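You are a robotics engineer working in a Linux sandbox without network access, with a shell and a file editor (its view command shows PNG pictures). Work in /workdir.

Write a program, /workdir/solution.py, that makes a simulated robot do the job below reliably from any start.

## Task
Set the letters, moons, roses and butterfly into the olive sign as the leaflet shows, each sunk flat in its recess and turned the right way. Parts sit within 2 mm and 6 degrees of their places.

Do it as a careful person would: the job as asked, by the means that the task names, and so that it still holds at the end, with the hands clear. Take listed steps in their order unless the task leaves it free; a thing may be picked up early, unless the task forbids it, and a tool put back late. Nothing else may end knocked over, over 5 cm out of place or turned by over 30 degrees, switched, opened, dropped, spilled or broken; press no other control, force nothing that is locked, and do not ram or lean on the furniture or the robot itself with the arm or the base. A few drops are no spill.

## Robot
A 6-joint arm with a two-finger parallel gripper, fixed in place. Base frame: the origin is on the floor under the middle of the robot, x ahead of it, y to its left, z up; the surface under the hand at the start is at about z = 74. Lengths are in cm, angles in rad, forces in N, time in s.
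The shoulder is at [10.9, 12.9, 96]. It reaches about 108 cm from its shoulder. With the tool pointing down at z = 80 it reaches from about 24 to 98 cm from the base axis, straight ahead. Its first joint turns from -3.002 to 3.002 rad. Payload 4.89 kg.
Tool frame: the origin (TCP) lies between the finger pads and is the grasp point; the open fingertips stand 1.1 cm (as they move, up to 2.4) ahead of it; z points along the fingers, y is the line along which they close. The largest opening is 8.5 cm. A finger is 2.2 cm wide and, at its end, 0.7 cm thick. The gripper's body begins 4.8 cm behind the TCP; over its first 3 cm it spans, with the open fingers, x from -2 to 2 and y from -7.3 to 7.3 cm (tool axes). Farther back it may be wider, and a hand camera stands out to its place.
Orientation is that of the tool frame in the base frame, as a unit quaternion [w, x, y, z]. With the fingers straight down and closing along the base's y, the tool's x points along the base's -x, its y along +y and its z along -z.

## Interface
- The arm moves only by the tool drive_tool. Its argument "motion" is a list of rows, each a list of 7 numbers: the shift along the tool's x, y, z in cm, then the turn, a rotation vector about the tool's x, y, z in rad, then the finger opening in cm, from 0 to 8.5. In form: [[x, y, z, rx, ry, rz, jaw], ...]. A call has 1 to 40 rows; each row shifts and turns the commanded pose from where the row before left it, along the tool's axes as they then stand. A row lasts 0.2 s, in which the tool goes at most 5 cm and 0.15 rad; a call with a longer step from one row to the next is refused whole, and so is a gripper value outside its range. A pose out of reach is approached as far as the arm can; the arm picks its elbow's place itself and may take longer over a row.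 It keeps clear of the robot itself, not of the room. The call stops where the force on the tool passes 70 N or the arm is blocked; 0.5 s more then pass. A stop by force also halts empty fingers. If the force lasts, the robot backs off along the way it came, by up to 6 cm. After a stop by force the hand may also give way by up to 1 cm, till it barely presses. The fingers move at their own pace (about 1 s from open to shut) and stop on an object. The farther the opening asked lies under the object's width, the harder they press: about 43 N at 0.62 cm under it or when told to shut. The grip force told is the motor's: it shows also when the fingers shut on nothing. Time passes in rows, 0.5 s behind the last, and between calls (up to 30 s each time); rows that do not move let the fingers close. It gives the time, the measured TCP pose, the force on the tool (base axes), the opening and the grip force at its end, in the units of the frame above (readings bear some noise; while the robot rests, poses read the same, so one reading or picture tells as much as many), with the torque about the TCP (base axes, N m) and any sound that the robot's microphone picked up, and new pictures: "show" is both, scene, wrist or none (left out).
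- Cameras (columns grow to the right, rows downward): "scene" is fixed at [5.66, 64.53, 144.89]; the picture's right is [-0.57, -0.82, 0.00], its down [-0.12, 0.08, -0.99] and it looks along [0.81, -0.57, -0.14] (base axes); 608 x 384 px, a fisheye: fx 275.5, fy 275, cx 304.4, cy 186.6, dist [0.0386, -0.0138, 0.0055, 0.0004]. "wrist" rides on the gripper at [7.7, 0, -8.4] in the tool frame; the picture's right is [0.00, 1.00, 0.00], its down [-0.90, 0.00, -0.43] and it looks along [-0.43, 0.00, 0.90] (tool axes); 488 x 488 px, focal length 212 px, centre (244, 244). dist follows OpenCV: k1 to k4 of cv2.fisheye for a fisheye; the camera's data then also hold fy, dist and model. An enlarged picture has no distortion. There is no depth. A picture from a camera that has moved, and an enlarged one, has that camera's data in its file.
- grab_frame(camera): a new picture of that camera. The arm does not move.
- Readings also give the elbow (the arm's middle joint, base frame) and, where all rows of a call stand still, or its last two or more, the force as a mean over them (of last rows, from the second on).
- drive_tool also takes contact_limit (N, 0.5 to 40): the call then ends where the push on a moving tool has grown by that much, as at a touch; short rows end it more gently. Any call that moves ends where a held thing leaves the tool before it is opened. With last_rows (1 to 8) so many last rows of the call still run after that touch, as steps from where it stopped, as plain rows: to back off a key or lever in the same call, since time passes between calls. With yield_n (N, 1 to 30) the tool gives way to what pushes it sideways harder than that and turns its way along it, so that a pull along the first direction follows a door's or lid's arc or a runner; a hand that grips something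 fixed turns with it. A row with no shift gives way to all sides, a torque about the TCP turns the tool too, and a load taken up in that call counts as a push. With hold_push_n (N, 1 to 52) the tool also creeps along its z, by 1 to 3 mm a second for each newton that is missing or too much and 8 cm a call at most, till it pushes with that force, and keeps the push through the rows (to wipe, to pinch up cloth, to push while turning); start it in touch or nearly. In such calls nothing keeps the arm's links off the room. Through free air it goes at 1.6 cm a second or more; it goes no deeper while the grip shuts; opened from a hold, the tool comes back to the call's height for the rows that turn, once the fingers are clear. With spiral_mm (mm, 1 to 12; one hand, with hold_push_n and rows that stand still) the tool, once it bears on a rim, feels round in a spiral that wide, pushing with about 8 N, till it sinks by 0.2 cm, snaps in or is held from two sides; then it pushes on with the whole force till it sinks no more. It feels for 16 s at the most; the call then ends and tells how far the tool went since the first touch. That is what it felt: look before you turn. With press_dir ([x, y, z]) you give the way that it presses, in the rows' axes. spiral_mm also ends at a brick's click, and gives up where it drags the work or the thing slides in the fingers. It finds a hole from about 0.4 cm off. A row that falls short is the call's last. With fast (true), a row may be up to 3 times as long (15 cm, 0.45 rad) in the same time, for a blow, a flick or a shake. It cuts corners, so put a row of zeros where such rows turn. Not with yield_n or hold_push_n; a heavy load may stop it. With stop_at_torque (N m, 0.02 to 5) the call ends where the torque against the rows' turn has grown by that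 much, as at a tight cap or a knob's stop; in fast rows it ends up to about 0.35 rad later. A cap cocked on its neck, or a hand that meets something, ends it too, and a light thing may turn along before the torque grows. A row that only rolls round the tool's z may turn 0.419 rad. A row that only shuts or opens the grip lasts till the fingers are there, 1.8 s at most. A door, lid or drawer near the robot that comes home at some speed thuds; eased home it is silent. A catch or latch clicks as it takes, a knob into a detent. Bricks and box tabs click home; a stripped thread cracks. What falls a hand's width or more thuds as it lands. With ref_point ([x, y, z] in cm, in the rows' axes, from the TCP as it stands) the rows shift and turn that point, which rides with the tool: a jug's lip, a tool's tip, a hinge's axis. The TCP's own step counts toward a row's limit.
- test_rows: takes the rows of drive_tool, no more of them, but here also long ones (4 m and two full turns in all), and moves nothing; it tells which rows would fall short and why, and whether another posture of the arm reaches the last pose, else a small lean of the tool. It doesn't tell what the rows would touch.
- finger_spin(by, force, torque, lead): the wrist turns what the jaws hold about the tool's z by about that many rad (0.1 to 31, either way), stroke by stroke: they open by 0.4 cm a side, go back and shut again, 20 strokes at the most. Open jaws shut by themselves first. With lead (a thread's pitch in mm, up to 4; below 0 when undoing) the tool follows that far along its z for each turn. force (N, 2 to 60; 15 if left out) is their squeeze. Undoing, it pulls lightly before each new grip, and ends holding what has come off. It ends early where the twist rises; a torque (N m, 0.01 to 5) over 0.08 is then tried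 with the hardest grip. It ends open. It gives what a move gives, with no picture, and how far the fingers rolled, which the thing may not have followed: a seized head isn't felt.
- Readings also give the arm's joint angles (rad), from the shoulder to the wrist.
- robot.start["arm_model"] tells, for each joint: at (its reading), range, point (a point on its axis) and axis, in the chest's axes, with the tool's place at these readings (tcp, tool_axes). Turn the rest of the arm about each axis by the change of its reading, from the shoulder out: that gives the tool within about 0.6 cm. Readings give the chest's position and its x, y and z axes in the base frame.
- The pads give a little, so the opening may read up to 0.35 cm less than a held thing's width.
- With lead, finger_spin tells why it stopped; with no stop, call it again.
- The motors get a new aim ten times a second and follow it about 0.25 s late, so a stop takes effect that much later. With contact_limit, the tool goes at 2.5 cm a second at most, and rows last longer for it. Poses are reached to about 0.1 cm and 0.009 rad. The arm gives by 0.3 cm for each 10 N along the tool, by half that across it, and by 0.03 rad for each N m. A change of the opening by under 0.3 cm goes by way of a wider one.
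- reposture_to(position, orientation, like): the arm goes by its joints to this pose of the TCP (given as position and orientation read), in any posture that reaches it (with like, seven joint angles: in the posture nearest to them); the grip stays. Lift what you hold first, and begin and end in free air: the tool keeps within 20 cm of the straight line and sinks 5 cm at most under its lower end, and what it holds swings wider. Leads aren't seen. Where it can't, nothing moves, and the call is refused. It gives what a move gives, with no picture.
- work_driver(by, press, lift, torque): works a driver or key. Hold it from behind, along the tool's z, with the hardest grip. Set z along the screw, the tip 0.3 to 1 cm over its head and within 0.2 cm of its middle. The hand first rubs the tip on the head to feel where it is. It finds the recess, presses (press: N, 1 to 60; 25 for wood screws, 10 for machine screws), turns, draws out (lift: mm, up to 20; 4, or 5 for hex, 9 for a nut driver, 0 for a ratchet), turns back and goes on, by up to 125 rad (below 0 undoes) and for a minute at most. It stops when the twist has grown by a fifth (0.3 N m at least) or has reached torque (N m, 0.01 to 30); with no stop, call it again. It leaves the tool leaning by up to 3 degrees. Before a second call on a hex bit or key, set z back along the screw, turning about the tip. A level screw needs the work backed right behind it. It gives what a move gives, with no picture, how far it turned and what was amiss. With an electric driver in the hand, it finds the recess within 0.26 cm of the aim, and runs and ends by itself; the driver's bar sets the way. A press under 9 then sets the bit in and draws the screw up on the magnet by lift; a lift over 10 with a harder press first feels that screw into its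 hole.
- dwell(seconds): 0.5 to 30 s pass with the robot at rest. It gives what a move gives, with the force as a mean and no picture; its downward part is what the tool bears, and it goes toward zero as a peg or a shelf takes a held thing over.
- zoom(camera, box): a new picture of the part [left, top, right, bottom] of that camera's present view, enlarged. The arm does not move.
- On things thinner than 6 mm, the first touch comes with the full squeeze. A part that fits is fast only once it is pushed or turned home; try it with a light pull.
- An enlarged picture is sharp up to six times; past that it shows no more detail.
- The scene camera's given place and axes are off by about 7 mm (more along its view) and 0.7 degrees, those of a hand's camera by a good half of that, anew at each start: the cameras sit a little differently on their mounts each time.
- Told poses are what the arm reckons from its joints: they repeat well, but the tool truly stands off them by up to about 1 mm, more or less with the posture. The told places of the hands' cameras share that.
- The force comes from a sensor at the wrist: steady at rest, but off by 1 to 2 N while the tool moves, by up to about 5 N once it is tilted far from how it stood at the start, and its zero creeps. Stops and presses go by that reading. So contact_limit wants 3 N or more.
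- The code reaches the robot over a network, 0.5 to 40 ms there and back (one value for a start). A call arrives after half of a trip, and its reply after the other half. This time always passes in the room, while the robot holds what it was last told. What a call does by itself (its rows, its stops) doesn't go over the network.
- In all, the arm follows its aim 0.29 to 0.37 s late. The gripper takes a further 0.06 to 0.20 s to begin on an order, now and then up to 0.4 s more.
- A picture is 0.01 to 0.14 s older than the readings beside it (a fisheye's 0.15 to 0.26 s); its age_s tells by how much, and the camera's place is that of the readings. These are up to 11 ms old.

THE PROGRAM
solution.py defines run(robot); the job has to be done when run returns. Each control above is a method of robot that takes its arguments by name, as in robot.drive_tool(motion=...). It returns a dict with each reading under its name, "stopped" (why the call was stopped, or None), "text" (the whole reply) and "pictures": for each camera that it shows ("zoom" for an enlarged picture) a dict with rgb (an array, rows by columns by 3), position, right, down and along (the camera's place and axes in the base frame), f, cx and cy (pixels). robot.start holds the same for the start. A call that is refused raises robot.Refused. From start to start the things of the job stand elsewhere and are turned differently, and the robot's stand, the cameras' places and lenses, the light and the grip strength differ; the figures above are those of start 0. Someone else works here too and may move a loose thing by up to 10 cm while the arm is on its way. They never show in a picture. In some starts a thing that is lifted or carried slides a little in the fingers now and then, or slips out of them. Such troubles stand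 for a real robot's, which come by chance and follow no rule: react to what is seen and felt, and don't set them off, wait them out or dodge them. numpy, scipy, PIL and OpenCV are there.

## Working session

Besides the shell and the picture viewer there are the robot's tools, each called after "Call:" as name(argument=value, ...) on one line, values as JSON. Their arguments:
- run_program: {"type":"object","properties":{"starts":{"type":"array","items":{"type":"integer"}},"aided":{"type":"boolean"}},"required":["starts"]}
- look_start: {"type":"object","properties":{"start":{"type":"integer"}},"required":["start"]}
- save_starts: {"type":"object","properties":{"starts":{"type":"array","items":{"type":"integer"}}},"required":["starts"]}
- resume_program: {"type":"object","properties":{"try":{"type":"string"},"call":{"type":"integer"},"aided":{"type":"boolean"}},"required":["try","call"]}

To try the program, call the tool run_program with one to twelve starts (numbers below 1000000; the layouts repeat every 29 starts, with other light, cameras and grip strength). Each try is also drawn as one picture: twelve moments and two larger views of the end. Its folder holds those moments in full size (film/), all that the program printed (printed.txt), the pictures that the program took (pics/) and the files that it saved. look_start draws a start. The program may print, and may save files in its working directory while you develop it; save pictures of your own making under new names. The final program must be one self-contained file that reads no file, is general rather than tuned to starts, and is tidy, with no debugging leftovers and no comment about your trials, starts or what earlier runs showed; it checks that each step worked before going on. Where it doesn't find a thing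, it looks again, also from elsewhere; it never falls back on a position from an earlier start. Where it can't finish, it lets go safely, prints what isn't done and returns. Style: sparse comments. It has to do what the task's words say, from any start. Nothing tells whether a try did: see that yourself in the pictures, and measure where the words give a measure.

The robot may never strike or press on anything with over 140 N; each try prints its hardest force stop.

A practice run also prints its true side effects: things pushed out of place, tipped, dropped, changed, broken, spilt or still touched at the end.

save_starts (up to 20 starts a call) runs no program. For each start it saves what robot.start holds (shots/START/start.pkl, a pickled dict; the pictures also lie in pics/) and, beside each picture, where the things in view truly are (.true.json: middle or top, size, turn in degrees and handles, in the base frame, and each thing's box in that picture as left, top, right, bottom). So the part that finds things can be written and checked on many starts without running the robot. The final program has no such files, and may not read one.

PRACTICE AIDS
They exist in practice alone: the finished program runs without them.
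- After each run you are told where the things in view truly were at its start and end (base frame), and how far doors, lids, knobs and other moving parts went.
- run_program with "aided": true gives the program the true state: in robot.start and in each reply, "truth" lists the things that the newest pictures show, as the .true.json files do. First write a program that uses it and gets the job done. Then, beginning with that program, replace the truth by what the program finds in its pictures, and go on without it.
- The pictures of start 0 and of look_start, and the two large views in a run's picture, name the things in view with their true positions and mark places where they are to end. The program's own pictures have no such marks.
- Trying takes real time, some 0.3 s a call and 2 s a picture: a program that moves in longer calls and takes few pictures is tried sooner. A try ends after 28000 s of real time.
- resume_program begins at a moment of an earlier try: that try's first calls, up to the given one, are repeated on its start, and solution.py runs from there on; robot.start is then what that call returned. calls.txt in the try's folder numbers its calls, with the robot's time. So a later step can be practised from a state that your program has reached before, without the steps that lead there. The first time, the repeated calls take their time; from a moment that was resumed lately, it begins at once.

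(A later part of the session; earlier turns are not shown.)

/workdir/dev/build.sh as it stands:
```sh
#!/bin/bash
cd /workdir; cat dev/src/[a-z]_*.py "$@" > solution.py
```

```bash
cd /workdir; cat dev/src/e_shapes.py dev/src/h_grasp.py dev/src/k_eye.py
```

```text
# ---------------------------------------------------------------- the parts

HALF, RELIEF = 0.65, 0.12
OUTLINE, CREASE, MARK = range(3)
FLIP = pose(R=DOWN)


def arc(x, y, a, b, start=0, end=360, turn=0):
    t = np.linspace(start, end, 25) * DEG
    return np.c_[a * np.cos(t), b * np.sin(t)] @ rot_z(turn * DEG)[:2, :2].T + (x, y)


class Shape:
    """A bevelled prism about its middle, with a raised mark on its face."""

    def __init__(self, family, outline, bevel, strokes=(), patches=(), relief=RELIEF):
        self.family, self.outline, self.round = family, outline, len(outline) > 4
        self.half = np.r_[outline.max(0), HALF]
        self.solid = prism(outline, -HALF, HALF + RELIEF)
        self.rim = along_outline(outline, 0.45, 0 if self.round else 0.2)
        skin = np.vstack([outline, along_outline(outline, 0.25 + self.round)[0]])
        self.skin = np.vstack([at_height(skin * k, z) for k, z in ((1, HALF), (1, 0), (1, -HALF), (0.5, -HALF))])
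        mask = np.zeros((401, 401), np.uint8)
        for line in strokes:
            cv2.polylines(mask, [np.int32(np.round(np.array(line) * 100 + 200))], False, 1, 40)
        for patch in patches:
            cv2.fillPoly(mask, [np.int32(np.round(patch * 100 + 200))], 1)
        self.spots = grid(*(np.linspace(-h + 0.2, h - 0.2, 17) for h in self.half[:2]))
        self.spots = self.spots[distance(self.solid[:-2], at_height(self.spots, 0)) < -0.09]
        self.pattern = sample(cv2.GaussianBlur(np.float32(mask), (0, 0), 7), self.spots * 100 + 200)
        self.edges = [*map(np.concatenate, zip(*self.body_edges(bevel), *self.mark_edges(mask, relief)))]

    @staticmethod
    def edge(points, tangents, left, right, length, sort):
        return (*np.broadcast_arrays(points, tangents, left, right),
                np.full(len(points), length), np.full(len(points), sort))

    def body_edges(self, bevel):
        p, n = (at_height(a, 0) for a in self.rim)
        faces = [-UP, n - UP, n, n + UP, UP]
        rings = [(0.1, -HALF), (0, 0.1 - HALF), (0, HALF - bevel), (bevel, HALF)]
        for (inset, z), lower, upper in zip(rings, faces, faces[1:]):
            yield self.edge(p - inset * n + z * UP, np.cross(UP, n), upper, lower, 0.42, OUTLINE)
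        for z in (UP, -UP):
            yield self.edge(p - 0.04 * n + (HALF - 0.04) * z, np.cross(UP, n), z, n, 0.42, CREASE)
        sides = self.solid[:-2, :3]
        for z in (-0.3, 0, 0.3):
            for sort in (OUTLINE,) if self.round else (OUTLINE, CREASE):
                yield self.edge(at_height(self.outline, z), UP, np.roll(sides, 1, 0), sides, 0.35, sort)

    def mark_edges(self, mask, relief):
        slope = np.dstack(np.gradient(cv2.GaussianBlur(np.float32(mask), (0, 0), 4))[::-1])
        for contour in cv2.findContours(mask, cv2.RETR_LIST, cv2.CHAIN_APPROX_NONE)[0]:
            spacing = 12 if self.round else 24
            at = contour[::spacing, 0]
            at = at[sample(mask, at + 10 * unit(sample(slope, at))) > 0]
            p, n = at_height(at / 100 - 2, HALF), at_height(-unit(sample(slope, at)), 0)
            yield self.edge(p, np.cross(UP, n), n, -UP, spacing / 92, MARK)
            yield self.edge(p + relief * UP, np.cross(UP, n), UP, n, spacing / 92, MARK)

    def seen_edges(self, eye):
        """Which edges show from eye (part's frame), and the sign that puts the part to their left."""
        points, _, left, right, _, sort = self.edges
        sight = unit(eye[..., None, :] - points)
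        a, b = np.sum(sight * left, -1), np.sum(sight * right, -1)
        seen = np.where(sort == CREASE, np.minimum(a, b) > 0.2, a * b < 0)
        return seen & ((sort != MARK) | (sight[..., 2] > 0.4)), np.sign(a)


STEM, TOP, BOTTOM = [(-0.65, -0.9), (-0.65, 0.9)], [(-0.65, 0.9), (0.65, 0.9)], [(-0.65, -0.9), (0.65, -0.9)]
LETTERS = {
    "A": [[(-0.65, -0.9), (0, 0.9), (0.65, -0.9)], [(-0.45, -0.36), (0.45, -0.36)]],
    "C": [arc(0.1, 0, 0.75, 0.9, 45, 315)],
    "E": [STEM, TOP, BOTTOM, [(-0.65, 0), (0.39, 0)]],
    "F": [STEM, TOP, [(-0.65, 0), (0.39, 0)]],
    "I": [[(0, -0.9), (0, 0.9)]],
    "N": [STEM + [(0.65, -0.9), (0.65, 0.9)]],
    "O": [arc(0, 0, 0.65, 0.9)],
    "R": [STEM + list(arc(-0.1, 0.41, 0.69, 0.49, 90, -90)) + [(-0.65, -0.08)], [(-0.13, -0.08), (0.65, -0.9)]],
    "S": [[(0.55, 0.68), (0.25, 0.84), (0, 0.9), (-0.33, 0.8), (-0.57, 0.5), (-0.42, 0.2), (0, 0),
           (0.42, -0.2), (0.62, -0.52), (0.36, -0.8), (0, -0.9), (-0.35, -0.85), (-0.65, -0.7)]],
    "T": [TOP, [(0, -0.9), (0, 0.9)]],
}
LIT = arc(0, 0, 1.23, 1.23, -90, 90)
MOONS = {"crescent": np.vstack([LIT, arc(0, 0, 0.59, 1.23, 90, -90)]), "half": LIT, "full": arc(0, 0, 1.23, 1.23)}
WINGS = [arc(0.98, 0.55, 0.89, 0.59, turn=38), arc(0.84, -0.665, 0.49, 0.55, turn=-41),
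         arc(0, -0.02, 0.2, 0.92), arc(0, -0.1, 0.9, 0.5)]
WINGS += [*map(mirrored, WINGS)]
SHAPES = {"butterfly": Shape("butterfly", rectangle(-2, 2, -1.5, 1.5), 0.08, (), WINGS, 0.06),
          "rose": Shape("rose", circle(1.3, 24), 0.1),
          "tile": Shape("tile", rectangle(-1.3, 1.3, -1.5, 1.5), 0.08),
          "moon": Shape("moon", circle(1.5, 24), 0.1)}
SHAPES |= {kind: Shape("tile", SHAPES["tile"].outline, 0.08, strokes) for kind, strokes in LETTERS.items()}
SHAPES |= {kind: Shape("moon", SHAPES["moon"].outline, 0.1, (), [patch]) for kind, patch in MOONS.items()}


def row(kinds, pitch, y, turns=(0,) * 6):
    return [(kind, pose(((i - (len(kinds) - 1) / 2) * pitch, y, FLOOR + HALF), rot_z(turn * DEG)))
            for i, (kind, turn) in enumerate(zip(kinds, turns))]


PLACES = (row(["butterfly"], 0, 10.2) + row(["rose"] * 2, 10.8, 9.6) + row("FAERIE", 3.9, 5)
          + row(["crescent", "half", "full", "half", "crescent"], 4.8, 0, (0, 0, 0, 180, 180)) + row("TONICS", 3.9, -5))
UNDIRECTED, REVERSIBLE = ("full", "rose"), ("I", "N", "O")
RECESSES = [prism(SHAPES[kind].outline + place[:2, 3], -9, 9) for kind, place in PLACES]


# ---------------------------------------------------------------- grasping

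HOVER, RELEASE = 4.5, 0.7
CAMERA = np.array([7.7, 0, -8.4])

# in_part: the tool's pose in the part's frame; goal: where the part is taken; direct: goal is its recess.
Grasp = namedtuple("Grasp", "cost in_part width opening goal direct", defaults=(None, False))


def backed(T, by):
    return shifted(T, -by * T[..., :3, 2])


def pinches(shape, leans, slides, depths=()):
    """Grasps across a part's sides: tool poses in its frame, widths, leans and the shares held."""
    turns = np.arange(0, 360, 15 if shape.round else 90) * DEG
    turn, lean, slide, depth = grid(turns, np.array(leans) * DEG, slides, depths or [0]).T
    if not depths:
        # The fingertips stay above the sign's face when the part is in its recess.
        depth = (HALF + FLOOR - 0.12 - 1.1 * np.abs(np.sin(lean)) + slide * np.sin(lean)) / np.cos(lean)
    R = rot_z(turn) @ rot(np.outer(lean, (0, 1, 0))) @ DOWN
    width = 2 * (np.full(len(R), shape.half[0]) if shape.round else np.abs(R[:, :, 1]) @ shape.half)
    tools = pose(slide[:, None] * R[:, :, 0] + (depth - fingertip(width))[:, None] * R[:, :, 2], R)
    u, w = grid(np.linspace(-1, 1, 9) * (0.4 if shape.round else 1.3), np.linspace(-0.55, 0.55, 12)).T
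    x = np.outer(np.sin(lean), w) - np.outer(np.cos(lean), u) - slide[:, None]
    z = -np.outer(np.sin(lean), u) - np.outer(np.cos(lean), w) - depth[:, None]
    on_pad = ((np.abs(x) < 1.1) & (z < 0)).reshape(-1, 9, 12)
    held = on_pad.all(1).mean(1) - 0.1 if shape.round else on_pad.mean((1, 2))
    return tools, width, lean, held


def leeway(arm, tools, width, opening, others):
    """Clearance to spare on the way to these tool poses and at them; negative where they won't do."""
    spare = np.full(len(tools), 1.0)
    for gap, back in ((width, 0), (opening, 0), (opening, 1.2), (opening, 2.6), (opening, HOVER)):
        left = spare > -0.3
        T = backed(tools[left], back)
        ground, things, bulk = arm.room(T, gap, others)
        spare[left] = np.min([spare[left], 8 * (ground - 0.08), things - 0.1, bulk - 0.25, arm.posture(T)[0] - 0.8], 0)
    return spare


def near(solids, point):
    return [s for s in solids if distance(s, point) < 9]


def goal_for(index, in_part):
    """The part's pose in its recess; one that has no right way round is turned to suit the hand."""
    kind, place = PLACES[index]
    if kind in UNDIRECTED:
        return place @ pose(R=rot_z(-90 * DEG - np.arctan2(in_part[1, 0], in_part[0, 0])))
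    return place


def free_spots(arm, part, others):
    """Level places with room around them, the nearest first."""
    spots = np.array([(x, y, ground_level(np.array([x, y, 0.0])))
                      for x, y in grid(np.arange(-27, 28, 3), np.arange(-30, 15, 3))])
    room = np.minimum(nearest([GROUND[2], *FURNITURE, *others], spots + UP), np.abs(distance(GROUND[1][:-2], spots)) + 1)
    spare = arm.posture(pose(spots + 3 * UP, DOWN))[0]
    cost = 0.04 * np.linalg.norm(spots - part.at, axis=1) - np.minimum(room, 6.5) - 0.3 * np.minimum(spare, 10)
    return spots[np.argsort(cost)[:3]]


def resting_place(arm, part, grasp, attitudes, others, spots):
    """The best pose to let the part go in, from its allowed attitudes; with its cost."""
    spot, yaw, attitude = grid(range(len(spots)), range(0, 360, 30), range(len(attitudes))).astype(int).T
    R = rot_z(yaw * DEG) @ attitudes[attitude]
    goals = pose(spots[spot] - np.outer(np.min(part.shape.skin @ R[:, 2].T, 0), UP), R)
    tools = goals @ grasp.in_part
    lean = np.pi - tilt(tools)
    turn = np.abs(arm.posture(tools)[1] - arm.posture(part.pose @ grasp.in_part)[1])
    cost = 2 * tilt(goals) ** 2 + 2 * lean ** 2 + 0.1 * turn + 0.1 * spot
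    order = [k for k in np.argsort(cost) if lean[k] < 57 * DEG][:60]
    good = leeway(arm, tools[order], grasp.width, grasp.opening, others) > 0
    return (goals[order[good.argmax()]], cost[order[good.argmax()]]) if good.any() else None


def ranked(arm, part, others, failed, candidates, skews=((0, 0),)):
    """The grasps among the candidates that the hand has reach and room for, the best first.

    A skew rolls the hand about its fingertips and turns it about the upright, off the part's sides.
    """
    possible = (candidates[3] > 0.25) & (tilt(part.pose @ candidates[0]) > 115 * DEG)
    pick, skew = grid(np.flatnonzero(possible), range(len(skews))).astype(int).T
    square, width, lean, held = (column[pick] for column in candidates)
    roll, turn = np.array(skews)[skew].T * DEG
    tip = pose(np.outer(fingertip(width), UP))
    tools = pose(part.at, rot_z(turn) @ part.pose[:3, :3]) @ square @ tip @ pose(R=rot(np.outer(roll, (1, 0, 0)))) @ inv(tip)
    in_part = inv(part.pose) @ tools
    corners = np.vstack([at_height(part.shape.outline, z) for z in (HALF, -HALF)])
    span = np.ceil(10 * np.abs(apply(inv(in_part), corners)[..., 1]).max(1) - 0.01) / 5
    slant = np.pi - tilt(tools)
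    spare, yaw, _ = arm.posture(tools)
    sight = unit(apply(backed(tools, HOVER), CAMERA[None])[:, 0] - part.at)
    cost = (1.5 * np.abs(lean) + 2 * slant ** 2 + 3 * np.maximum(0.7 - held, 0) + 2 * np.maximum(0.75 - sight[:, 2], 0)
            + 0.1 * np.abs(yaw - arm.posture(arm.tool)[1]) + 0.1 * width + 4 * np.abs(roll) + 2 * np.abs(turn)
            + 0.2 * np.abs(np.sum(square[:, :3, 3] * square[:, :3, 0], 1)))
    for T in failed:
        cost += (np.linalg.norm(tools[:, :3, 3] - T[:3, 3], axis=1) < 2.5) * (tools[:, :3, 1] @ T[:3, 1] > 0.85)
    usable = (slant < 52 * DEG) & (spare > 0.8) & (nearest(GROUND, apply(tools, finger_points(3.0)[::5])).min(1) > 0)
    grasps = []
    for size in np.unique(span):
        some = np.flatnonzero(usable & (span == size))
        some = some[np.argsort(cost[some])[:2500]]
        for extra, penalty in ((1.8, 0), (0.9, 0.4)):
            for first in range(0, len(some), 100):
                batch = some[first:first + 100]
                spare = leeway(arm, tools[batch], size, size + extra, others)
                grasps += [Grasp(cost[k] + penalty + (1 - s) ** 2, in_part[k], width[k], size + extra)
                           for k, s in zip(batch, spare) if s > 0]
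                if np.sum(spare > 0.3) > 30:
                    break
    return sorted(grasps, key=lambda grasp: grasp.cost)


def plan_grasp(arm, part, index, others, failed):
    """A grasp that takes the part straight to its recess, else one that lays it somewhere handier."""
    around = near(others, part.at)
    if index is not None and part.kind == PLACES[index][0] and tilt(part.pose) < 60 * DEG:
        for grasp in ranked(arm, part, around, failed, pinches(part.shape, (0, 7, -7, 14, -14), (0, 0.4, -0.4)))[:40]:
            goal = goal_for(index, grasp.in_part)
            tool = (goal @ grasp.in_part)[None]
            if leeway(arm, tool, grasp.width, grasp.width + RELEASE, near(others, goal[:3, 3]))[0] > 0:
                return grasp._replace(goal=goal, direct=True)
    spots, plans, leans = free_spots(arm, part, others), [], range(-140, 141, 10)
    # A square grasp lays the part face up, or from its face onto its edge; a skew one only carries it.
    slopes = np.array([0, 15, -15, 28, -28, 40, -40] + [90, -90, 102, -102] * bool(tilt(part.pose) > 110 * DEG)) * DEG
    skews = grid((0, 9, -9, 18, -18), [0] if part.shape.round else (0, 9, -9, 18, -18))
    for options in ((pinches(part.shape, leans, (0, 0.4, -0.4, 0.8, -0.8), (-0.2, 0, 0.2, 0.45, 0.7)),),
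                    (pinches(part.shape, range(-180, 180, 10), (0, 0.5, -0.5), (-0.2, 0.1, 0.45)), skews)):
        for grasp in ranked(arm, part, around, failed, *options)[:200]:
            attitudes = part.pose[None, :3, :3] if options[1:] else rot(np.outer(slopes, grasp.in_part[:3, 1]))
            found = len(plans) < 12 and resting_place(arm, part, grasp, attitudes, others, spots)
            if found:
                plans.append(grasp._replace(cost=grasp.cost + found[1], goal=found[0]))
        if plans:
            return min(plans, key=lambda grasp: grasp.cost)
    return None


def plan_drag(arm, part, others):
    """A pose with the shut fingertips on the part's top, and a way along which to draw it into the open."""
    skin = apply(part.pose, part.shape.skin)
    top = skin[skin[:, 2] > skin[:, 2].max() - 0.6]
    spots = top.mean(0) + 0.55 * np.vstack([0 * UP, top[::len(top) // 6] - top.mean(0)])
    yaw, toward, lean, spot = grid(range(0, 360, 30), range(0, 360, 20), (0, 15, 30, 42, 54), range(len(spots))).T
    R = tool_axes(yaw * DEG, rot_z(toward * DEG)[:, 0] * lean[:, None] * DEG)
    tips = finger_points(0) @ R.swapaxes(1, 2)
    low = tips[..., 2:] < tips[..., 2:].min(1, keepdims=True) + 0.15
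    tools = pose(spots[spot.astype(int)] - np.sum(tips * low, 1) / low.sum(1), R)
    spare = leeway(arm, tools, 0, 0, others)
    tools = tools[[k for k in np.argsort(lean * DEG + 0.5 * (spot > 0) - spare) if spare[k] > 0][:200]]

    walls = [s[:-2] for s in GROUND[1:] if -s[-2, 3] > skin[:, 2].min() + 0.3] + FURNITURE + others
    ways = at_height(np.vstack([circle(4, 16), circle(7, 16)]), 0)
    room = nearest(walls, part.at + ways * np.linspace(0, 1, 5)[:, None, None])
    gain = np.minimum(room[-1], 9) + 0.5 * np.minimum(arm.posture(pose(part.at + ways + 3 * UP, DOWN))[0], 8)
    plans = []
    for k in np.argsort(-gain):
        if len(tools) and room[1:, k].min() > min(room[0, k] - 0.1, 2.1) and len(plans) < 12:
            good = np.min([leeway(arm, shifted(tools, share * ways[k]), 0, 0, others) for share in (0.3, 0.6, 1)], 0) > 0
            if good.any():
                plans.append((tools[good.argmax()], ways[k]))
                if plan_grasp(arm, Part(part.kind, shifted(part.pose, ways[k])), None, others, []):
                    return plans[-1]
    return plans[0] if plans else None


def pose_in_hand(view, shape, expected, trusted):
    """The held part's pose in the tool's frame, and how well it fits the picture."""
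    view = copy.copy(view)
    view.pose = inv(view.tool) @ view.pose
    spin = 0.2 if shape.round and shape.pattern.any() else 0.01

    def fitted(T, spread):
        for reach in (0.3, 0.2, 0.1, 0.1):
            back = np.r_[expected[:3, 3] - T[:3, 3], rotvec(expected[:3, :3] @ T[:3, :3].T)]
            T = align([view], shape, T, reach, spread, back, ())
        return (*agreement([view], shape, T, ()), T)

    score, fit, T = fitted(expected, (0.2, 0.1, trusted, 0.003, 0.01, 0.01))
    starts = [(0, 0, 0)] if fit > 0.8 else grid((-0.45, 0, 0.45), (0, 0.45), (-0.25, 0, 0.25))
    slid = max((fitted(nudged(expected, np.array([x, 0, z, 0, pitch, 0])), (0.6, 0.1, 0.4, 0.003, 0.3, spin))
                for x, z, pitch in starts), key=lambda r: r[0])
    return (slid[2], slid[1]) if slid[1] > fit + 0.06 else (T, fit)


# ---------------------------------------------------------------- looking

class Trouble(Exception):
    """A step did not work; the part is looked for and tried anew."""


class Eye:
    """The hand's camera: where to hold it, and what it then shows."""

    def __init__(self, robot, arm):
        self.robot, self.arm = robot, arm
        self.correction, self.white = np.eye(4), 0.0
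        self.wide = View(robot.start["pictures"]["wrist"], arm.bench, self.correction)
        self.told_mount = inv(arm.told()) @ self.wide.told

    @property
    def mount(self):
        return self.told_mount @ self.correction

    def whole(self):
        return View(self.robot.grab_frame(camera="wrist")["pictures"]["wrist"], self.arm.bench, self.correction)

    def zoom(self, target, radius):
        """An enlarged picture of the ground within radius of target."""
        pixels = self.wide.project(target + at_height(circle(radius, 12), 0), self.arm.tool @ self.mount)
        low, high = np.clip([pixels.min(0), pixels.max(0)], 0, self.wide.size)
        side = int(np.clip((high - low).max(), self.wide.size.min() / 6 + 1, self.wide.size.min()))
        left, top = np.clip((low + high - side) / 2, 0, self.wide.size - side).astype(int).tolist()
        reply = self.robot.zoom(camera="wrist", box=[left, top, left + side, top + side])
        view = View(reply["pictures"]["zoom"], self.arm.bench, self.correction, self.white)
        view.tool = view.pose @ inv(self.mount)
        gap = self.arm.reading["finger_gap"]
        finger = grid((-1.2, 1.2), gap / 2 + np.array([-0.08, 1]), fingertip(gap) + np.array([0.1, -4]))
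        links = grid((-1.7, 1.7), gap / 2 + np.array([0.3, 4]), fingertip(gap) - np.array([3.5, 7]))
        for side in (1, -1):
            for points in (finger, links):
                view.hide(apply(view.tool, points * (1, side, 1)))
        return view

    def viewpoints(self, target, direction, away, radius, others):
        """Tool poses that show target, clear of the fingers, from about that direction; best first."""
        free = max(30 * DEG - np.arctan(radius / away), 0)
        offsets = [a for a in np.arange(-21, 22, 7) * DEG if abs(a) <= free]
        yaw, lean, across, down = grid(np.arange(0, 360, 22.5 if free > 7 * DEG else 90) * DEG,
                                       np.arange(-12, 61, 12) * DEG, offsets, offsets).T
        R = rot_z(yaw) @ rot(np.outer(lean, (0, -1, 0))) @ DOWN
        rays = unit(np.c_[np.tan(across), np.tan(down - 20 * DEG), np.ones(len(R))]) @ self.mount[:3, :3].T
        sides = -(R @ rays[..., None])[..., 0]
        T = pose(target + away * sides - R @ self.mount[:3, 3], R)
        spare, unwound, _ = self.arm.posture(T)
        cost = (3 * np.arccos(np.clip(sides @ direction, -1, 1)) + 0.5 * (np.abs(lean) + np.abs(across))
                + 0.3 * np.abs(unwound - self.arm.posture(self.arm.tool)[1]))
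        order = np.flatnonzero(spare > 1.5)
        sight = target + sides[order, None] * np.arange(1.5, away, 1.5)[:, None]
        order = order[np.argsort(cost[order] + 2 * (nearest(FURNITURE, sight).min(1) < 1.2))]
        for first in range(0, len(order), 40):
            some = T[order[first:first + 40]]
            yield from some[np.min(self.arm.room(some, 8.5, others), 0) > 2]

    def look(self, target, direction=UP, away=19.0, radius=3.6, others=()):
        for T, _ in zip(self.viewpoints(target, direction, away, radius, others), range(6)):
            stops = self.arm.route(T, 8.5, others)
            if stops and not self.arm.move(*stops, gap=8.5):
                return self.zoom(target, radius)
        return None

    def find_sign(self):
        """Finds the sign, makes it the bench frame and calibrates the camera on it."""
        arm = self.arm
        start = arm.tool
        lookout = np.array([*start[:2, 3], max(start[2, 3], 33)])
        score, sign = spot_sign(self.wide)
        bench = arm.bench @ sign
        turns = [(-25, 0), (-25, 60), (-25, -60), (-10, 120), (-10, -120), (15, 0), (15, 60), (15, -60)]
        for lean, yaw in turns:
            if score > 0.45:
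                break
            ahead = np.arctan2(*(lookout - arm.base)[1::-1])
            arm.move(pose(lookout, rot_z(ahead + yaw * DEG) @ rot((0, -lean * DEG, 0)) @ DOWN), gap=8.5)
            rating, sign = spot_sign(self.whole())
            if rating > score:
                score, bench = rating, arm.bench @ sign
        if score < 0.25:
            return False
        arm.bench = bench
        views = []
        for x, y, yaw in ((0, 1, 0), (-7, 5, 90), (7, 5, 90), (0, 1, 180))[::1 if arm.tool[0, 3] < 0 else -1]:
            goal = pose((x, y, 14), rot_z(yaw * DEG) @ DOWN)
            arm.move(*(arm.route(goal, 8.5) or [goal]), gap=8.5)
            views.append(self.zoom(np.array([0, 2.5, 0]), 13))
        arm.bench, self.correction, matched = calibrate(views, arm.bench, self.correction)
        if matched < 0.4:
            return False
        self.white = mat_colour(views)
        band = pose((0, -2.5, fingertip(0)), rot_z(180 * DEG) @ DOWN)
        arm.move(shifted(band, 4 * UP), gap=0, rest=0)
        arm.move(shifted(band, 0.8 * UP), step=1.5)
        if arm.move(shifted(band, -0.8 * UP), step=0.1, rest=0, contact_limit=4):
            height = arm.told()[2, 3] - fingertip(0)
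            arm.bench, self.correction, matched = calibrate(views, arm.bench, self.correction, height)
        arm.move(shifted(band, 6 * UP), step=3, rest=0)
        return True
```

```bash
cd /workdir; cat dev/src/f_sign.py dev/src/g_find.py
```

```text
# ---------------------------------------------------------------- the sign

def spot_sign(view):
    """Best match of the sign's pattern in a picture: its score and its pose."""
    green, yellow = view.log[..., 1] - view.log[..., 0], view.log[..., 1] - view.log[..., 2]
    light = view.log.max(2)
    warm = (light > np.median(light)) & (yellow - green > np.percentile(yellow - green, 60))
    olive = np.minimum(green - np.median(green[warm]) - 0.13, yellow - np.median(yellow[warm]) + 0.15)
    olive = np.clip(olive * 15, -1, 1).astype(np.float32)
    olive[(olive < 0) & (light < np.median(light[warm]) - 0.9)] = 0
    cell, n = 0.4, 91
    corner = view.cast((244, 200), 0)[:2] - 60
    ground = at_height(corner + cell * grid(range(300), range(300))[:, ::-1], 0)
    pixels = view.project(ground)
    plan = (sample(olive, pixels) * view.inside(pixels)).reshape(300, 300)
    xy = at_height(cell * (grid(range(n), range(n))[:, ::-1] - n // 2), 0)
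    edge = distance(prism(SIGN, -9, 9), xy)
    hollow = nearest(RECESSES, xy) < 0
    pattern = np.select([hollow, edge < 0, edge < 1.5], [-2, 1, -0.6]).reshape(n, n).astype(np.float32)
    best = (-1, None)
    for angle in range(0, 360, 3):
        turned = cv2.warpAffine(pattern, cv2.getRotationMatrix2D((n // 2, n // 2), -angle, 1), (n, n))
        _, score, _, where = cv2.minMaxLoc(cv2.matchTemplate(plan, turned, cv2.TM_CCORR))
        if score / np.abs(pattern).sum() > best[0]:
            centre = corner + cell * (np.array(where) + n // 2)
            best = score / np.abs(pattern).sum(), pose(at_height(centre, 0), rot_z(angle * DEG))
    return best


def recess_edges(view, reach, indices, sign=np.eye(4), blockers=()):
    """Matches the borders of the empty recesses' floors: their points, pixels and normals."""
    points, normals = [], []
    for kind, place in (PLACES[i] for i in indices):
        p, n = SHAPES[kind].rim
        points.append(p + place[:2, 3])
        normals.append(n)
    points, normals = apply(sign, at_height(np.vstack(points), 0)), at_height(np.vstack(normals), 0) @ sign[:3, :3].T
    sight = view.eye - points
    slope = -np.sum(sight * normals, 1) / sight[:, 2]
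    # The floor is bounded by its own border, by the wall's top or by the chamfer's top.
    borders = np.array([(0.01, FLOOR), (0.035, -0.1), (0.135, 0.0)])
    out, z = borders[(borders[:, 0] + np.outer(slope, borders[:, 1] - FLOOR)).argmin(1)].T
    points = points + out[:, None] * normals + z[:, None] * UP
    keep = view.inside(view.project(points), 8) & in_sight(view, points, blockers)
    if not keep.any():
        return np.zeros((0, 3)), np.zeros((0, 2)), np.zeros((0, 2))

    def strength(pixels):
        log = sample(view.log, pixels)
        return fall(log[..., 0]) * (fall(log[..., 0] - log[..., 1], 3) > 0.03)

    pixels, across, rating = find_edges(view, points[keep], np.cross(UP, normals[keep]), reach, strength)
    good = rating > 0.08
    return points[keep][good], pixels[good], across[good]


def calibrate(views, bench, correction, height=SIGN_HEIGHT):
    """Fits the sign's pose and the camera's place on the hand to views of the empty sign."""
    for reach in (0.9, 0.6, 0.3, 0.15, 0.1):
        for view in views:
            view.pose = inv(bench) @ view.told @ correction
        found = [recess_edges(view, reach, range(len(PLACES))) for view in views]

        def moved(x):
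            return (bench @ pose(x[..., :3], rot_z(x[..., 3])),
                    correction @ pose(x[..., 4:7], rot(x[..., 7:])))

        def misfit(x):
            frame, camera = moved(x)
            return np.hstack([np.sum((v.project(p, inv(frame) @ v.told @ camera) - q) * n, -1)
                              for v, (p, q, n) in zip(views, found)])

        centre = np.r_[0, 0, height - bench[2, 3], 0, -correction[:3, 3], -rotvec(correction[:3, :3])]
        x = least_squares(misfit, [2, 2, 0.02, 0.1, 0.4, 0.4, 0.4, 0.01, 0.01, 0.01], 0.3 + 3 * reach, centre)
        matched = np.sum(np.abs(misfit(x[None])) < 1) / len(views)
        bench, correction = moved(x)
    return bench, correction, matched / sum(len(SHAPES[kind].rim[0]) for kind, _ in PLACES)


def track_sign(views, sign, placed, blockers):
    """The sign has some play between its stops; its recesses and the parts in them show where it is."""
    empty, before = [i for i in range(len(PLACES)) if i not in placed], sign
    for reach in (0.6, 0.3, 0.15, 0.1):
        parts = [Part(PLACES[i][0], sign @ T) for i, T in placed.items()]
        found = []
        for view in views:
            if empty:
                found.append((view, *recess_edges(view, reach, empty, sign, [*blockers, *(p.solid for p in parts)]), 1))
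            for part in parts:
                if view.inside(view.project(part.at[None]))[0]:
                    _, points, pixels, normals, clear = part_edges(view, part.shape, part.pose, reach, SCREENS + blockers)
                    found.append((view, apply(part.pose, points), pixels, normals, 0.4 * clear))

        if not found:
            break

        def moved(x):
            return pose(at_height(x[..., :2], 0), rot_z(x[..., 2]))

        def misfit(x):
            return np.hstack([w * np.sum((v.project(apply(moved(x), p)) - q) * n, -1) / v.scale(v.cast(v.size / 2, 0))
                              for v, p, q, n, w in found])

        back = before @ inv(sign)
        centre = np.r_[back[:2, 3], rotvec(back[:3, :3])[2]]
        sign = moved(least_squares(misfit, (0.1, 0.1, 0.6 * DEG), 0.01 + reach / 6, centre)) @ sign
    return sign


def mat_colour(views):
    """The mat's log colour beside the sign, by which all colours are judged."""
    points = at_height(grid(np.arange(-22, 22, 0.5), np.arange(-12, 17, 0.5)), MAT)
    points = points[distance(GROUND[2], points) > 2]
    log = np.vstack([sample(v.log, v.project(points))[v.inside(v.project(points), 2)] for v in views])
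    unclipped = log.max(1) < max(np.log(250), np.percentile(log.max(1), 5))
    return np.median((log - log.mean(1, keepdims=True))[unclipped], 0)


# ---------------------------------------------------------------- finding parts

# Per family: the body's tint (middle and half-widths), and the way the mark's tint differs from it.
BODY = {"tile": (0.25, -0.04, 0.145, 0.11), "moon": (-0.47, 0.17, 0.38, 0.19),
        "rose": (0.33, 0.3, 0.36, 0.21), "butterfly": (-0.15, 0.5, 0.35, 0.27)}
Edges = namedtuple("Edges", "index points pixels normals clear")
CONTRAST = {"tile": (-1, 0, 0), "moon": (1, 0.5, 0), "rose": (0, 0, 0), "butterfly": (0, 0.2, -0.8)}


class Part:
    """kind is the family's name while the face has not been read."""

    def __init__(self, kind, T, score=0.0, fit=0.0, sided=False, plain=True):
        self.kind, self.pose, self.score, self.fit, self.sided = kind, T, score, fit, sided
        self.shape, self.at = SHAPES[kind], T[:3, 3]
        self.family = self.shape.family
        self.views, self.plain = [], plain

    @property
    def solid(self):
        normals = self.shape.solid[:, :3] @ self.pose[:3, :3].T
        return np.c_[normals, self.shape.solid[:, 3] - normals @ self.at]


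def is_plain(part):
    """Whether a part lies flat and face up where one picture tells its place."""
    by_an_edge = distance(GROUND[2][:-2], part.at) < 0.5 or abs(distance(GROUND[1][:-2], part.at)) < 0.7
    return part.plain and part.sided and tilt(part.pose) < DEG and part.fit > 0.55 and not by_an_edge


def is_known(part):
    return bool(part.views) or is_plain(part)


def most_alike(kind, T, other):
    """Of the poses in which a part looks the same, the one nearest to other."""
    step = inv(T) @ other
    turn = np.arctan2(step[1, 0] - step[0, 1], step[0, 0] + step[1, 1])
    turn = turn if kind in UNDIRECTED else np.pi * (kind in REVERSIBLE and abs(turn) > np.pi / 2)
    return T @ pose(R=rot_z(turn))


def sits(index, part, sign):
    """Whether that is the right part for a recess, flat in it and turned the right way."""
    kind, place = PLACES[index]
    step = inv(sign @ place) @ most_alike(kind, part.pose, sign @ place)
    turn = np.abs(rotvec(step[:3, :3])[2])
    return part.kind == kind and np.linalg.norm(step[:3, 3]) < 0.19 and tilt(step) < 4.5 * DEG and turn < 3.2 * DEG


def likeness(tint, colour):
    """From 1 at that colour to -1 far from it."""
    return np.clip(2 - 2 * np.linalg.norm((tint[..., 1:] - colour[:2]) / colour[2:], axis=-1), -1, 1)


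def morph(image, operation, cells):
    disc = cv2.getStructuringElement(cv2.MORPH_ELLIPSE, (int(cells) | 1,) * 2)
    return cv2.morphologyEx(np.float32(image), operation, disc)


def colour_maps(view, pixels, family, cell):
    """How like the family's body and how like its face each of a grid of pixels is."""
    tint = view.tint(pixels)
    body = likeness(tint, BODY[family])
    if family != "tile":
        return body, morph(body, cv2.MORPH_CLOSE, 2.7 / cell)
    # Where the picture is burnt out, a tile is known by being paler than what surrounds it.
    level = sample(view.rgb, pixels).max(-1)
    paler = morph(sample(view.log, pixels).min(-1), cv2.MORPH_TOPHAT, 4 / cell)
    pale = np.clip(np.minimum(12 * paler - 1.2, 4 - 10 * tint[..., 1]), -0.3, 1)
    body = np.select([level > 250, level > 215], [pale, np.maximum(body, pale)], body)
    body = np.where(tint[..., 0] < np.median(view.log) - 0.75, np.minimum(body, 0), body)
    letter = np.minimum(morph(tint[..., 0], cv2.MORPH_BLACKHAT, 0.75 / cell), 0.5)
    return body, np.where(np.abs(tint[..., 1] - 0.2) < 0.2, np.maximum(body, 2.5 * letter) + letter, body)


def lowest(shape, T):
    skin = apply(T, shape.skin)
    return skin[skin[:, 2] < skin[:, 2].min() + 0.1]


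def resting(shape, T, eye):
    """T slid along the line of sight till the part rests on the ground."""
    feet = lowest(shape, T)
    foot = np.r_[feet[:, :2].mean(0), feet[:, 2].min()]
    slide = onto_ground(foot, eye, 0) - foot
    if foot[2] + slide[2] > FLOOR / 2 > foot[2]:
        deeper = (foot - eye) * (FLOOR - foot[2]) / (foot[2] - eye[2])
        if any(distance(recess, feet + deeper).max() < 0.55 for recess in RECESSES):
            slide = deeper
    return shifted(T, slide)


def height_over_ground(shape, T):
    return (T - resting(shape, T, T[:3, 3] + 99 * UP))[2, 3]


def plausibility(shape, T, seated):
    """A part that leans or lies above the ground needs something that props it."""
    height = height_over_ground(shape, T)
    if abs(height) < 0.25 and settled(shape, T) is not None:
        return 1.0
    level = lowest(shape, T)[:, 2].min() - height
    props = [s for s in GROUND[1:] if -s[-2, 3] > level + 0.3]
    propped = nearest([*props, *FURNITURE, *seated], apply(T, shape.skin)).min() < 0.35
    return 0.9 if propped and height > -0.25 else 0.6


def settled(shape, T):
    """T set exactly flat or on its edge where it is nearly so, else None."""
    up = T[2, :3]
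    if shape.round and abs(up[2]) < 0.7:
        side = unit(up * (1, 1, 0))
    else:
        side = np.sign(up) * (np.abs(up) == np.abs(up).max())
    if side @ up < np.cos(7 * DEG):
        return None
    return pose(T[:3, 3], rot(turn_onto(T[:3, :3] @ side, UP)) @ T[:3, :3])


def silhouettes(view, seed, shape, slope, reach, count):
    """The poses at one tilt whose outlines best cover the part's colour near seed."""
    cell, sight = 0.125, unit(view.eye - seed)
    across = unit(np.cross(view.pose[:3, 1], sight))
    axes = np.array([across, np.cross(sight, across)])
    half = int(np.linalg.norm(shape.half) / cell) + 2
    span = np.arange(-half - int(reach / cell), half + int(reach / cell) + 1) * cell
    pixels = view.project(seed + grid(span, span)[:, ::-1] @ axes).reshape(len(span), len(span), 2)
    body, face = colour_maps(view, pixels, shape.family, cell)
    maps = np.float32([body, face - body]) * view.inside(pixels)

    turns = np.arange(0, 360, 360 / max(1, round(36 * np.sin(slope) ** 0.7))) * DEG
    spins = [0] if shape.round else np.arange(0, 180, 90 if slope > 80 * DEG else 15 if slope else 7.5) * DEG
    turns, spins = grid(turns, spins).T
    R = rot_z(turns) @ rot((slope, 0, 0)) @ rot_z(spins - turns * (slope < 80 * DEG))
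    R[R[:, :, 2] @ sight < 0] *= (1, -1, -1)
    inner = shape.outline * (1 - 0.25 / shape.half[:2])
    corners = np.vstack([at_height(inner, HALF), at_height(shape.outline, HALF), at_height(shape.outline, -HALF)])
    height = ground_level(seed) + np.max(corners @ R[:, 2].T, 0)
    away = (view.eye[2] - height) / sight[2]
    corners = corners @ R.swapaxes(1, 2)
    flat = corners @ axes.T * (np.linalg.norm(view.eye - seed) / (away[:, None] - corners @ sight))[..., None]
    masks = np.zeros((len(R), 2, 2 * half + 1, 2 * half + 1), np.float32)
    for mask, points in zip(masks, np.int32(16 * (flat / cell + half))):
        cv2.fillConvexPoly(mask[0], cv2.convexHull(points), 1, shift=4)
        cv2.fillConvexPoly(mask[1], cv2.convexHull(points[:len(inner)]), 1, shift=4)
    windows = np.lib.stride_tricks.sliding_window_view(maps, masks.shape[1:]).reshape(-1, masks[0].size)
    scores = masks.reshape(len(R), -1) @ np.float32(windows).T * cell ** 2
    shifts = grid(span[half:-half], span[half:-half])[scores.argmax(1), ::-1]
    scores, found = scores.max(1), []
    while len(found) < count and scores.max() > 0.5:
        k = scores.argmax()
        ray = seed + shifts[k] @ axes - view.eye
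        T = pose(view.eye + ray * (height[k] - view.eye[2]) / ray[2], R[k])
        found.append((scores[k], resting(shape, T, view.eye)))
        scores[np.abs(np.sum(R * R[k], 1))[:, 2 * shape.round:].min(1) > np.cos(25 * DEG)] = 0
    return found


def part_edges(view, shape, T, reach, blockers):
    """Matches a part's edges; their points are in its frame, and clear runs from 0 to 1."""
    seen, sign = shape.seen_edges(apply(inv(T), view.eye[None])[0])
    seen = np.flatnonzero(seen)
    points, tangents = apply(T, shape.edges[0][seen]), (shape.edges[1] * sign[:, None])[seen] @ T[:3, :3].T
    sort = shape.edges[5][seen, None]
    if blockers and distance(GROUND[2][:-2], T[:3, 3]) < -1:
        # A part in a recess ends, to the eye, at the recess's rim.
        points[:, 2] = np.maximum(points[:, 2], -0.15)

    def strength(pixels):
        tint = view.tint(pixels)
        step = fall(tint) * view.blur
        alike = likeness(tint, BODY[shape.family])
        outline = np.linalg.norm(step * (1, 2, 3), axis=-1) * np.exp(0.5 * fall(alike, int(2.5 * view.blur)))
        mark = np.maximum(step @ CONTRAST[shape.family], 0) / 3
        return np.log1p(np.select([sort == OUTLINE, sort == MARK], [outline, mark], np.abs(step[..., 0])) / 0.04)

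    pixels, normals, rating = find_edges(view, points, tangents, reach, strength)
    clear = np.expm1(rating) ** 2 / (np.expm1(rating) ** 2 + 1)
    keep = view.inside(view.project(points), 3) & in_sight(view, points, blockers)
    return Edges(*(a[keep] for a in (seen, apply(inv(T), points), pixels, normals, clear)))


def edge_misfit(view, T, edges):
    """Distances in cm between the matched edges and those of the part at poses T."""
    off = np.sum((view.project(apply(T, edges.points)) - edges.pixels) * edges.normals, -1)
    return off / view.scale(T.reshape(-1, 4, 4)[0, :3, 3])


def align(views, shape, T, reach, spread, centre=0.0, blockers=SCREENS):
    """One round of matching edges and moving the part onto them."""
    found = [part_edges(view, shape, T, reach, blockers) for view in views]
    weights = np.hstack([e.clear * np.where(shape.edges[5][e.index] == CREASE, 0.6, 1) for e in found])

    def misfit(x):
        moved = nudged(T, x)
        return weights * np.hstack([edge_misfit(v, moved, e) for v, e in zip(views, found)])

    return nudged(T, least_squares(misfit, spread, 0.01 + reach / 6, centre, rounds=3))


def align_resting(views, shape, T, reaches):
    for reach in reaches:
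        level = settled(shape, T)
        T, give = (T, 0.2) if level is None else (level, 1e-4)
        if len(views) == 1:
            T = resting(shape, T, views[0].eye)
        height = height_over_ground(shape, T)
        drop, leeway = (-height, 0.03) if abs(height) < 0.25 or len(views) == 1 else (0, 0.5)
        if leeway > 0.1:
            give = 0.2
        T = align(views, shape, T, reach, (0.5, 0.5, leeway, give, give, 0.2), (0, 0, drop, 0, 0, 0))
    return T


def agreement(views, shape, T, blockers=SCREENS):
    """Length of the part's edges that the pictures bear out, and its share of the whole."""
    borne, whole = 0.0, 1e-6
    for view in views:
        edges = part_edges(view, shape, T, 0.15, blockers)
        length = shape.edges[4][edges.index] * np.where(shape.edges[5][edges.index] == CREASE, 0.5, 1)
        slack = 0.05 + 0.4 / view.scale(T[:3, 3])
        borne += np.sum(length * edges.clear * np.exp(-(edge_misfit(view, T, edges) / slack) ** 2))
        whole += length.sum()
    return (borne - 0.4 * whole) / len(views), borne / whole


def shows_petals(view, T):
    """Whether the face has rings on it: it then changes more outward than round about."""
    span = np.arange(-0.95, 0.96, 0.025)
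    xy = grid(span, span).reshape(len(span), len(span), 2)
    shade = sample(view.log, view.project(apply(T, at_height(xy, HALF + 0.2))))[..., 1]
    slope = np.dstack(np.gradient(cv2.GaussianBlur(shade, (0, 0), 1) - cv2.GaussianBlur(shade, (0, 0), 5)))
    ring = np.abs(np.linalg.norm(xy, axis=-1) - 0.6) < 0.3
    outward, around = (np.abs(np.sum(slope * unit(d), -1))[ring].mean() for d in (xy, xy[..., ::-1] * (1, -1)))
    return outward > 1.45 * around


def read_face(views, family, T):
    """The kind and the pose that the mark on the face tells, and whether the face's side is known."""
    shape, best, upright = SHAPES[family], (0.6, None, None), (0.45, None)
    turns = pose(R=rot_z(np.arange(0, 360, 5 if shape.round else 180) * DEG))
    for view in views:
        facing = unit(view.eye - T[:3, 3]) @ T[:3, 2]
        side = T if facing > 0 else T @ FLIP
        if abs(facing) < 0.3:
            continue
        spots = apply(side @ turns, at_height(shape.spots, HALF + RELIEF / 2))
        seen = view.tint(view.project(spots)) @ CONTRAST[family]
        seen -= seen.mean(1, keepdims=True)
        shading = shape.spots @ np.linalg.lstsq(shape.spots, seen[0], rcond=None)[0]
        if family == "rose":
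            sharp = view.scale(T[:3, 3]) > 25 and np.median(sample(view.rgb, view.project(spots[0]))[:, 1]) < 240
            face = shows_petals(view, side) if sharp else side[2, 2] > 0
            upright = max(upright, (abs(facing), side if face else side @ FLIP), key=lambda b: b[0])
        elif (seen[0] - shading).std() < 0.12:
            upright = max(upright, (abs(facing), side @ FLIP), key=lambda b: b[0])
        for kind, other in SHAPES.items():
            if other.family == family and other.pattern.any() and seen.std() > 0.04:
                match = unit(seen) @ unit(other.pattern - other.pattern.mean())
                best = max(best, (match.max(), kind, side @ turns[match.argmax()]), key=lambda b: b[0])
    if best[1]:
        return best[1], best[2], True
    return family, T if upright[1] is None else upright[1], upright[1] is not None


def is_vacant(point, seated):
    return nearest(FURNITURE, point) > 0.4 and (point[2] > 1.3 or nearest([s[:-2] for s in seated], point) > -0.3)


def examine(views, seed, family, seated=(), reach=1.3):
    """The part of that family near seed that fits the pictures best, or None."""
    shape, best = SHAPES[family], None
    for slope in np.array([0, 90, 30, 45, 18, 60, 75]) * DEG:
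        for view in views[:1] + views[1:][-1:]:
            for cover, T in silhouettes(view, seed, shape, slope, reach, 1 if shape.round and not slope else 2):
                T = align_resting([view], shape, T, (0.3, 0.25))
                if len(views) > 1:
                    ray = (view.eye - T[:3, 3]) / (view.eye - T[:3, 3])[2]
                    T = max((shifted(T, lift * ray) for lift in (0, -1.1, -0.4, 0.35, 0.7, 1.05, 1.4)),
                            key=lambda T: agreement(views, shape, T)[0] + plausibility(shape, T, seated))
                T = align_resting(views, shape, T, (0.3, 0.2)[len(views) == 1:])
                kind, T, sided = read_face(views, family, T)
                T = align_resting(views, SHAPES[kind], T, (0.25, 0.15, 0.1, 0.1))
                score, fit = agreement(views, SHAPES[kind], T)
                score = (score + 0.4 * cover) * plausibility(shape, T, seated)
                if (best is None or score > best.score) and is_vacant(T[:3, 3], seated):
                    best = Part(kind, T, score, fit, sided)
    return best if best and best.fit > (0.35 if best.shape.pattern.any() else 0.5) else None


def colour_spots(view, seated):
    """Where the picture shows a part's colour: rows of (strength, family, point), strongest first."""
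    scale = view.scale(view.cast(view.size / 2, MAT))
    step = max(1, int(scale / 6))
    pixels = np.dstack(np.meshgrid(*(np.arange(0.0, n, step) for n in view.size)))
    cell, spots = step / scale, []
    for family in BODY:
        alike = np.maximum(colour_maps(view, pixels, family, cell)[1], 0)
        share = cv2.GaussianBlur(morph(alike, cv2.MORPH_OPEN, 0.25 / cell), (0, 0), 0.9 / cell)
        peaks = (share >= morph(share, cv2.MORPH_DILATE, 2.4 / cell)) & (share > 0.1)
        for strength, pixel in zip(share[peaks], pixels[peaks]):
            point = onto_ground(view.cast(pixel, MAT), view.eye, 0.9)
            if distance(WORKTOP, point) < 0 and in_sight(view, point[None], FURNITURE)[0] and is_vacant(point, seated):
                spots.append((strength, family, point))
    return sorted(spots, key=lambda spot: -spot[0])


def parts_in(view, seated):
    """The loose parts that a picture shows whole."""
    found = []
    for _, family, point in colour_spots(view, seated):
        if all(np.linalg.norm(point - p.at) > 1.9 or p.family != family for p in found):
            part = examine([view], point, family, seated)
            if part and view.shows(part):
                found = merged(found, part)
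    return found


def merged(parts, new):
    """The parts with the new one among them, unless a better one is in its place."""
    rivals = [p for p in parts if np.linalg.norm(p.at - new.at) < 2]
    return parts if any(p.score > new.score for p in rivals) else [p for p in parts if p not in rivals] + [new]
```

```bash
cd /workdir; dev/build.sh dev/dbg.py; python -c "import ast;ast.parse(open('solution.py').read())"
```

```text
(no output)
```

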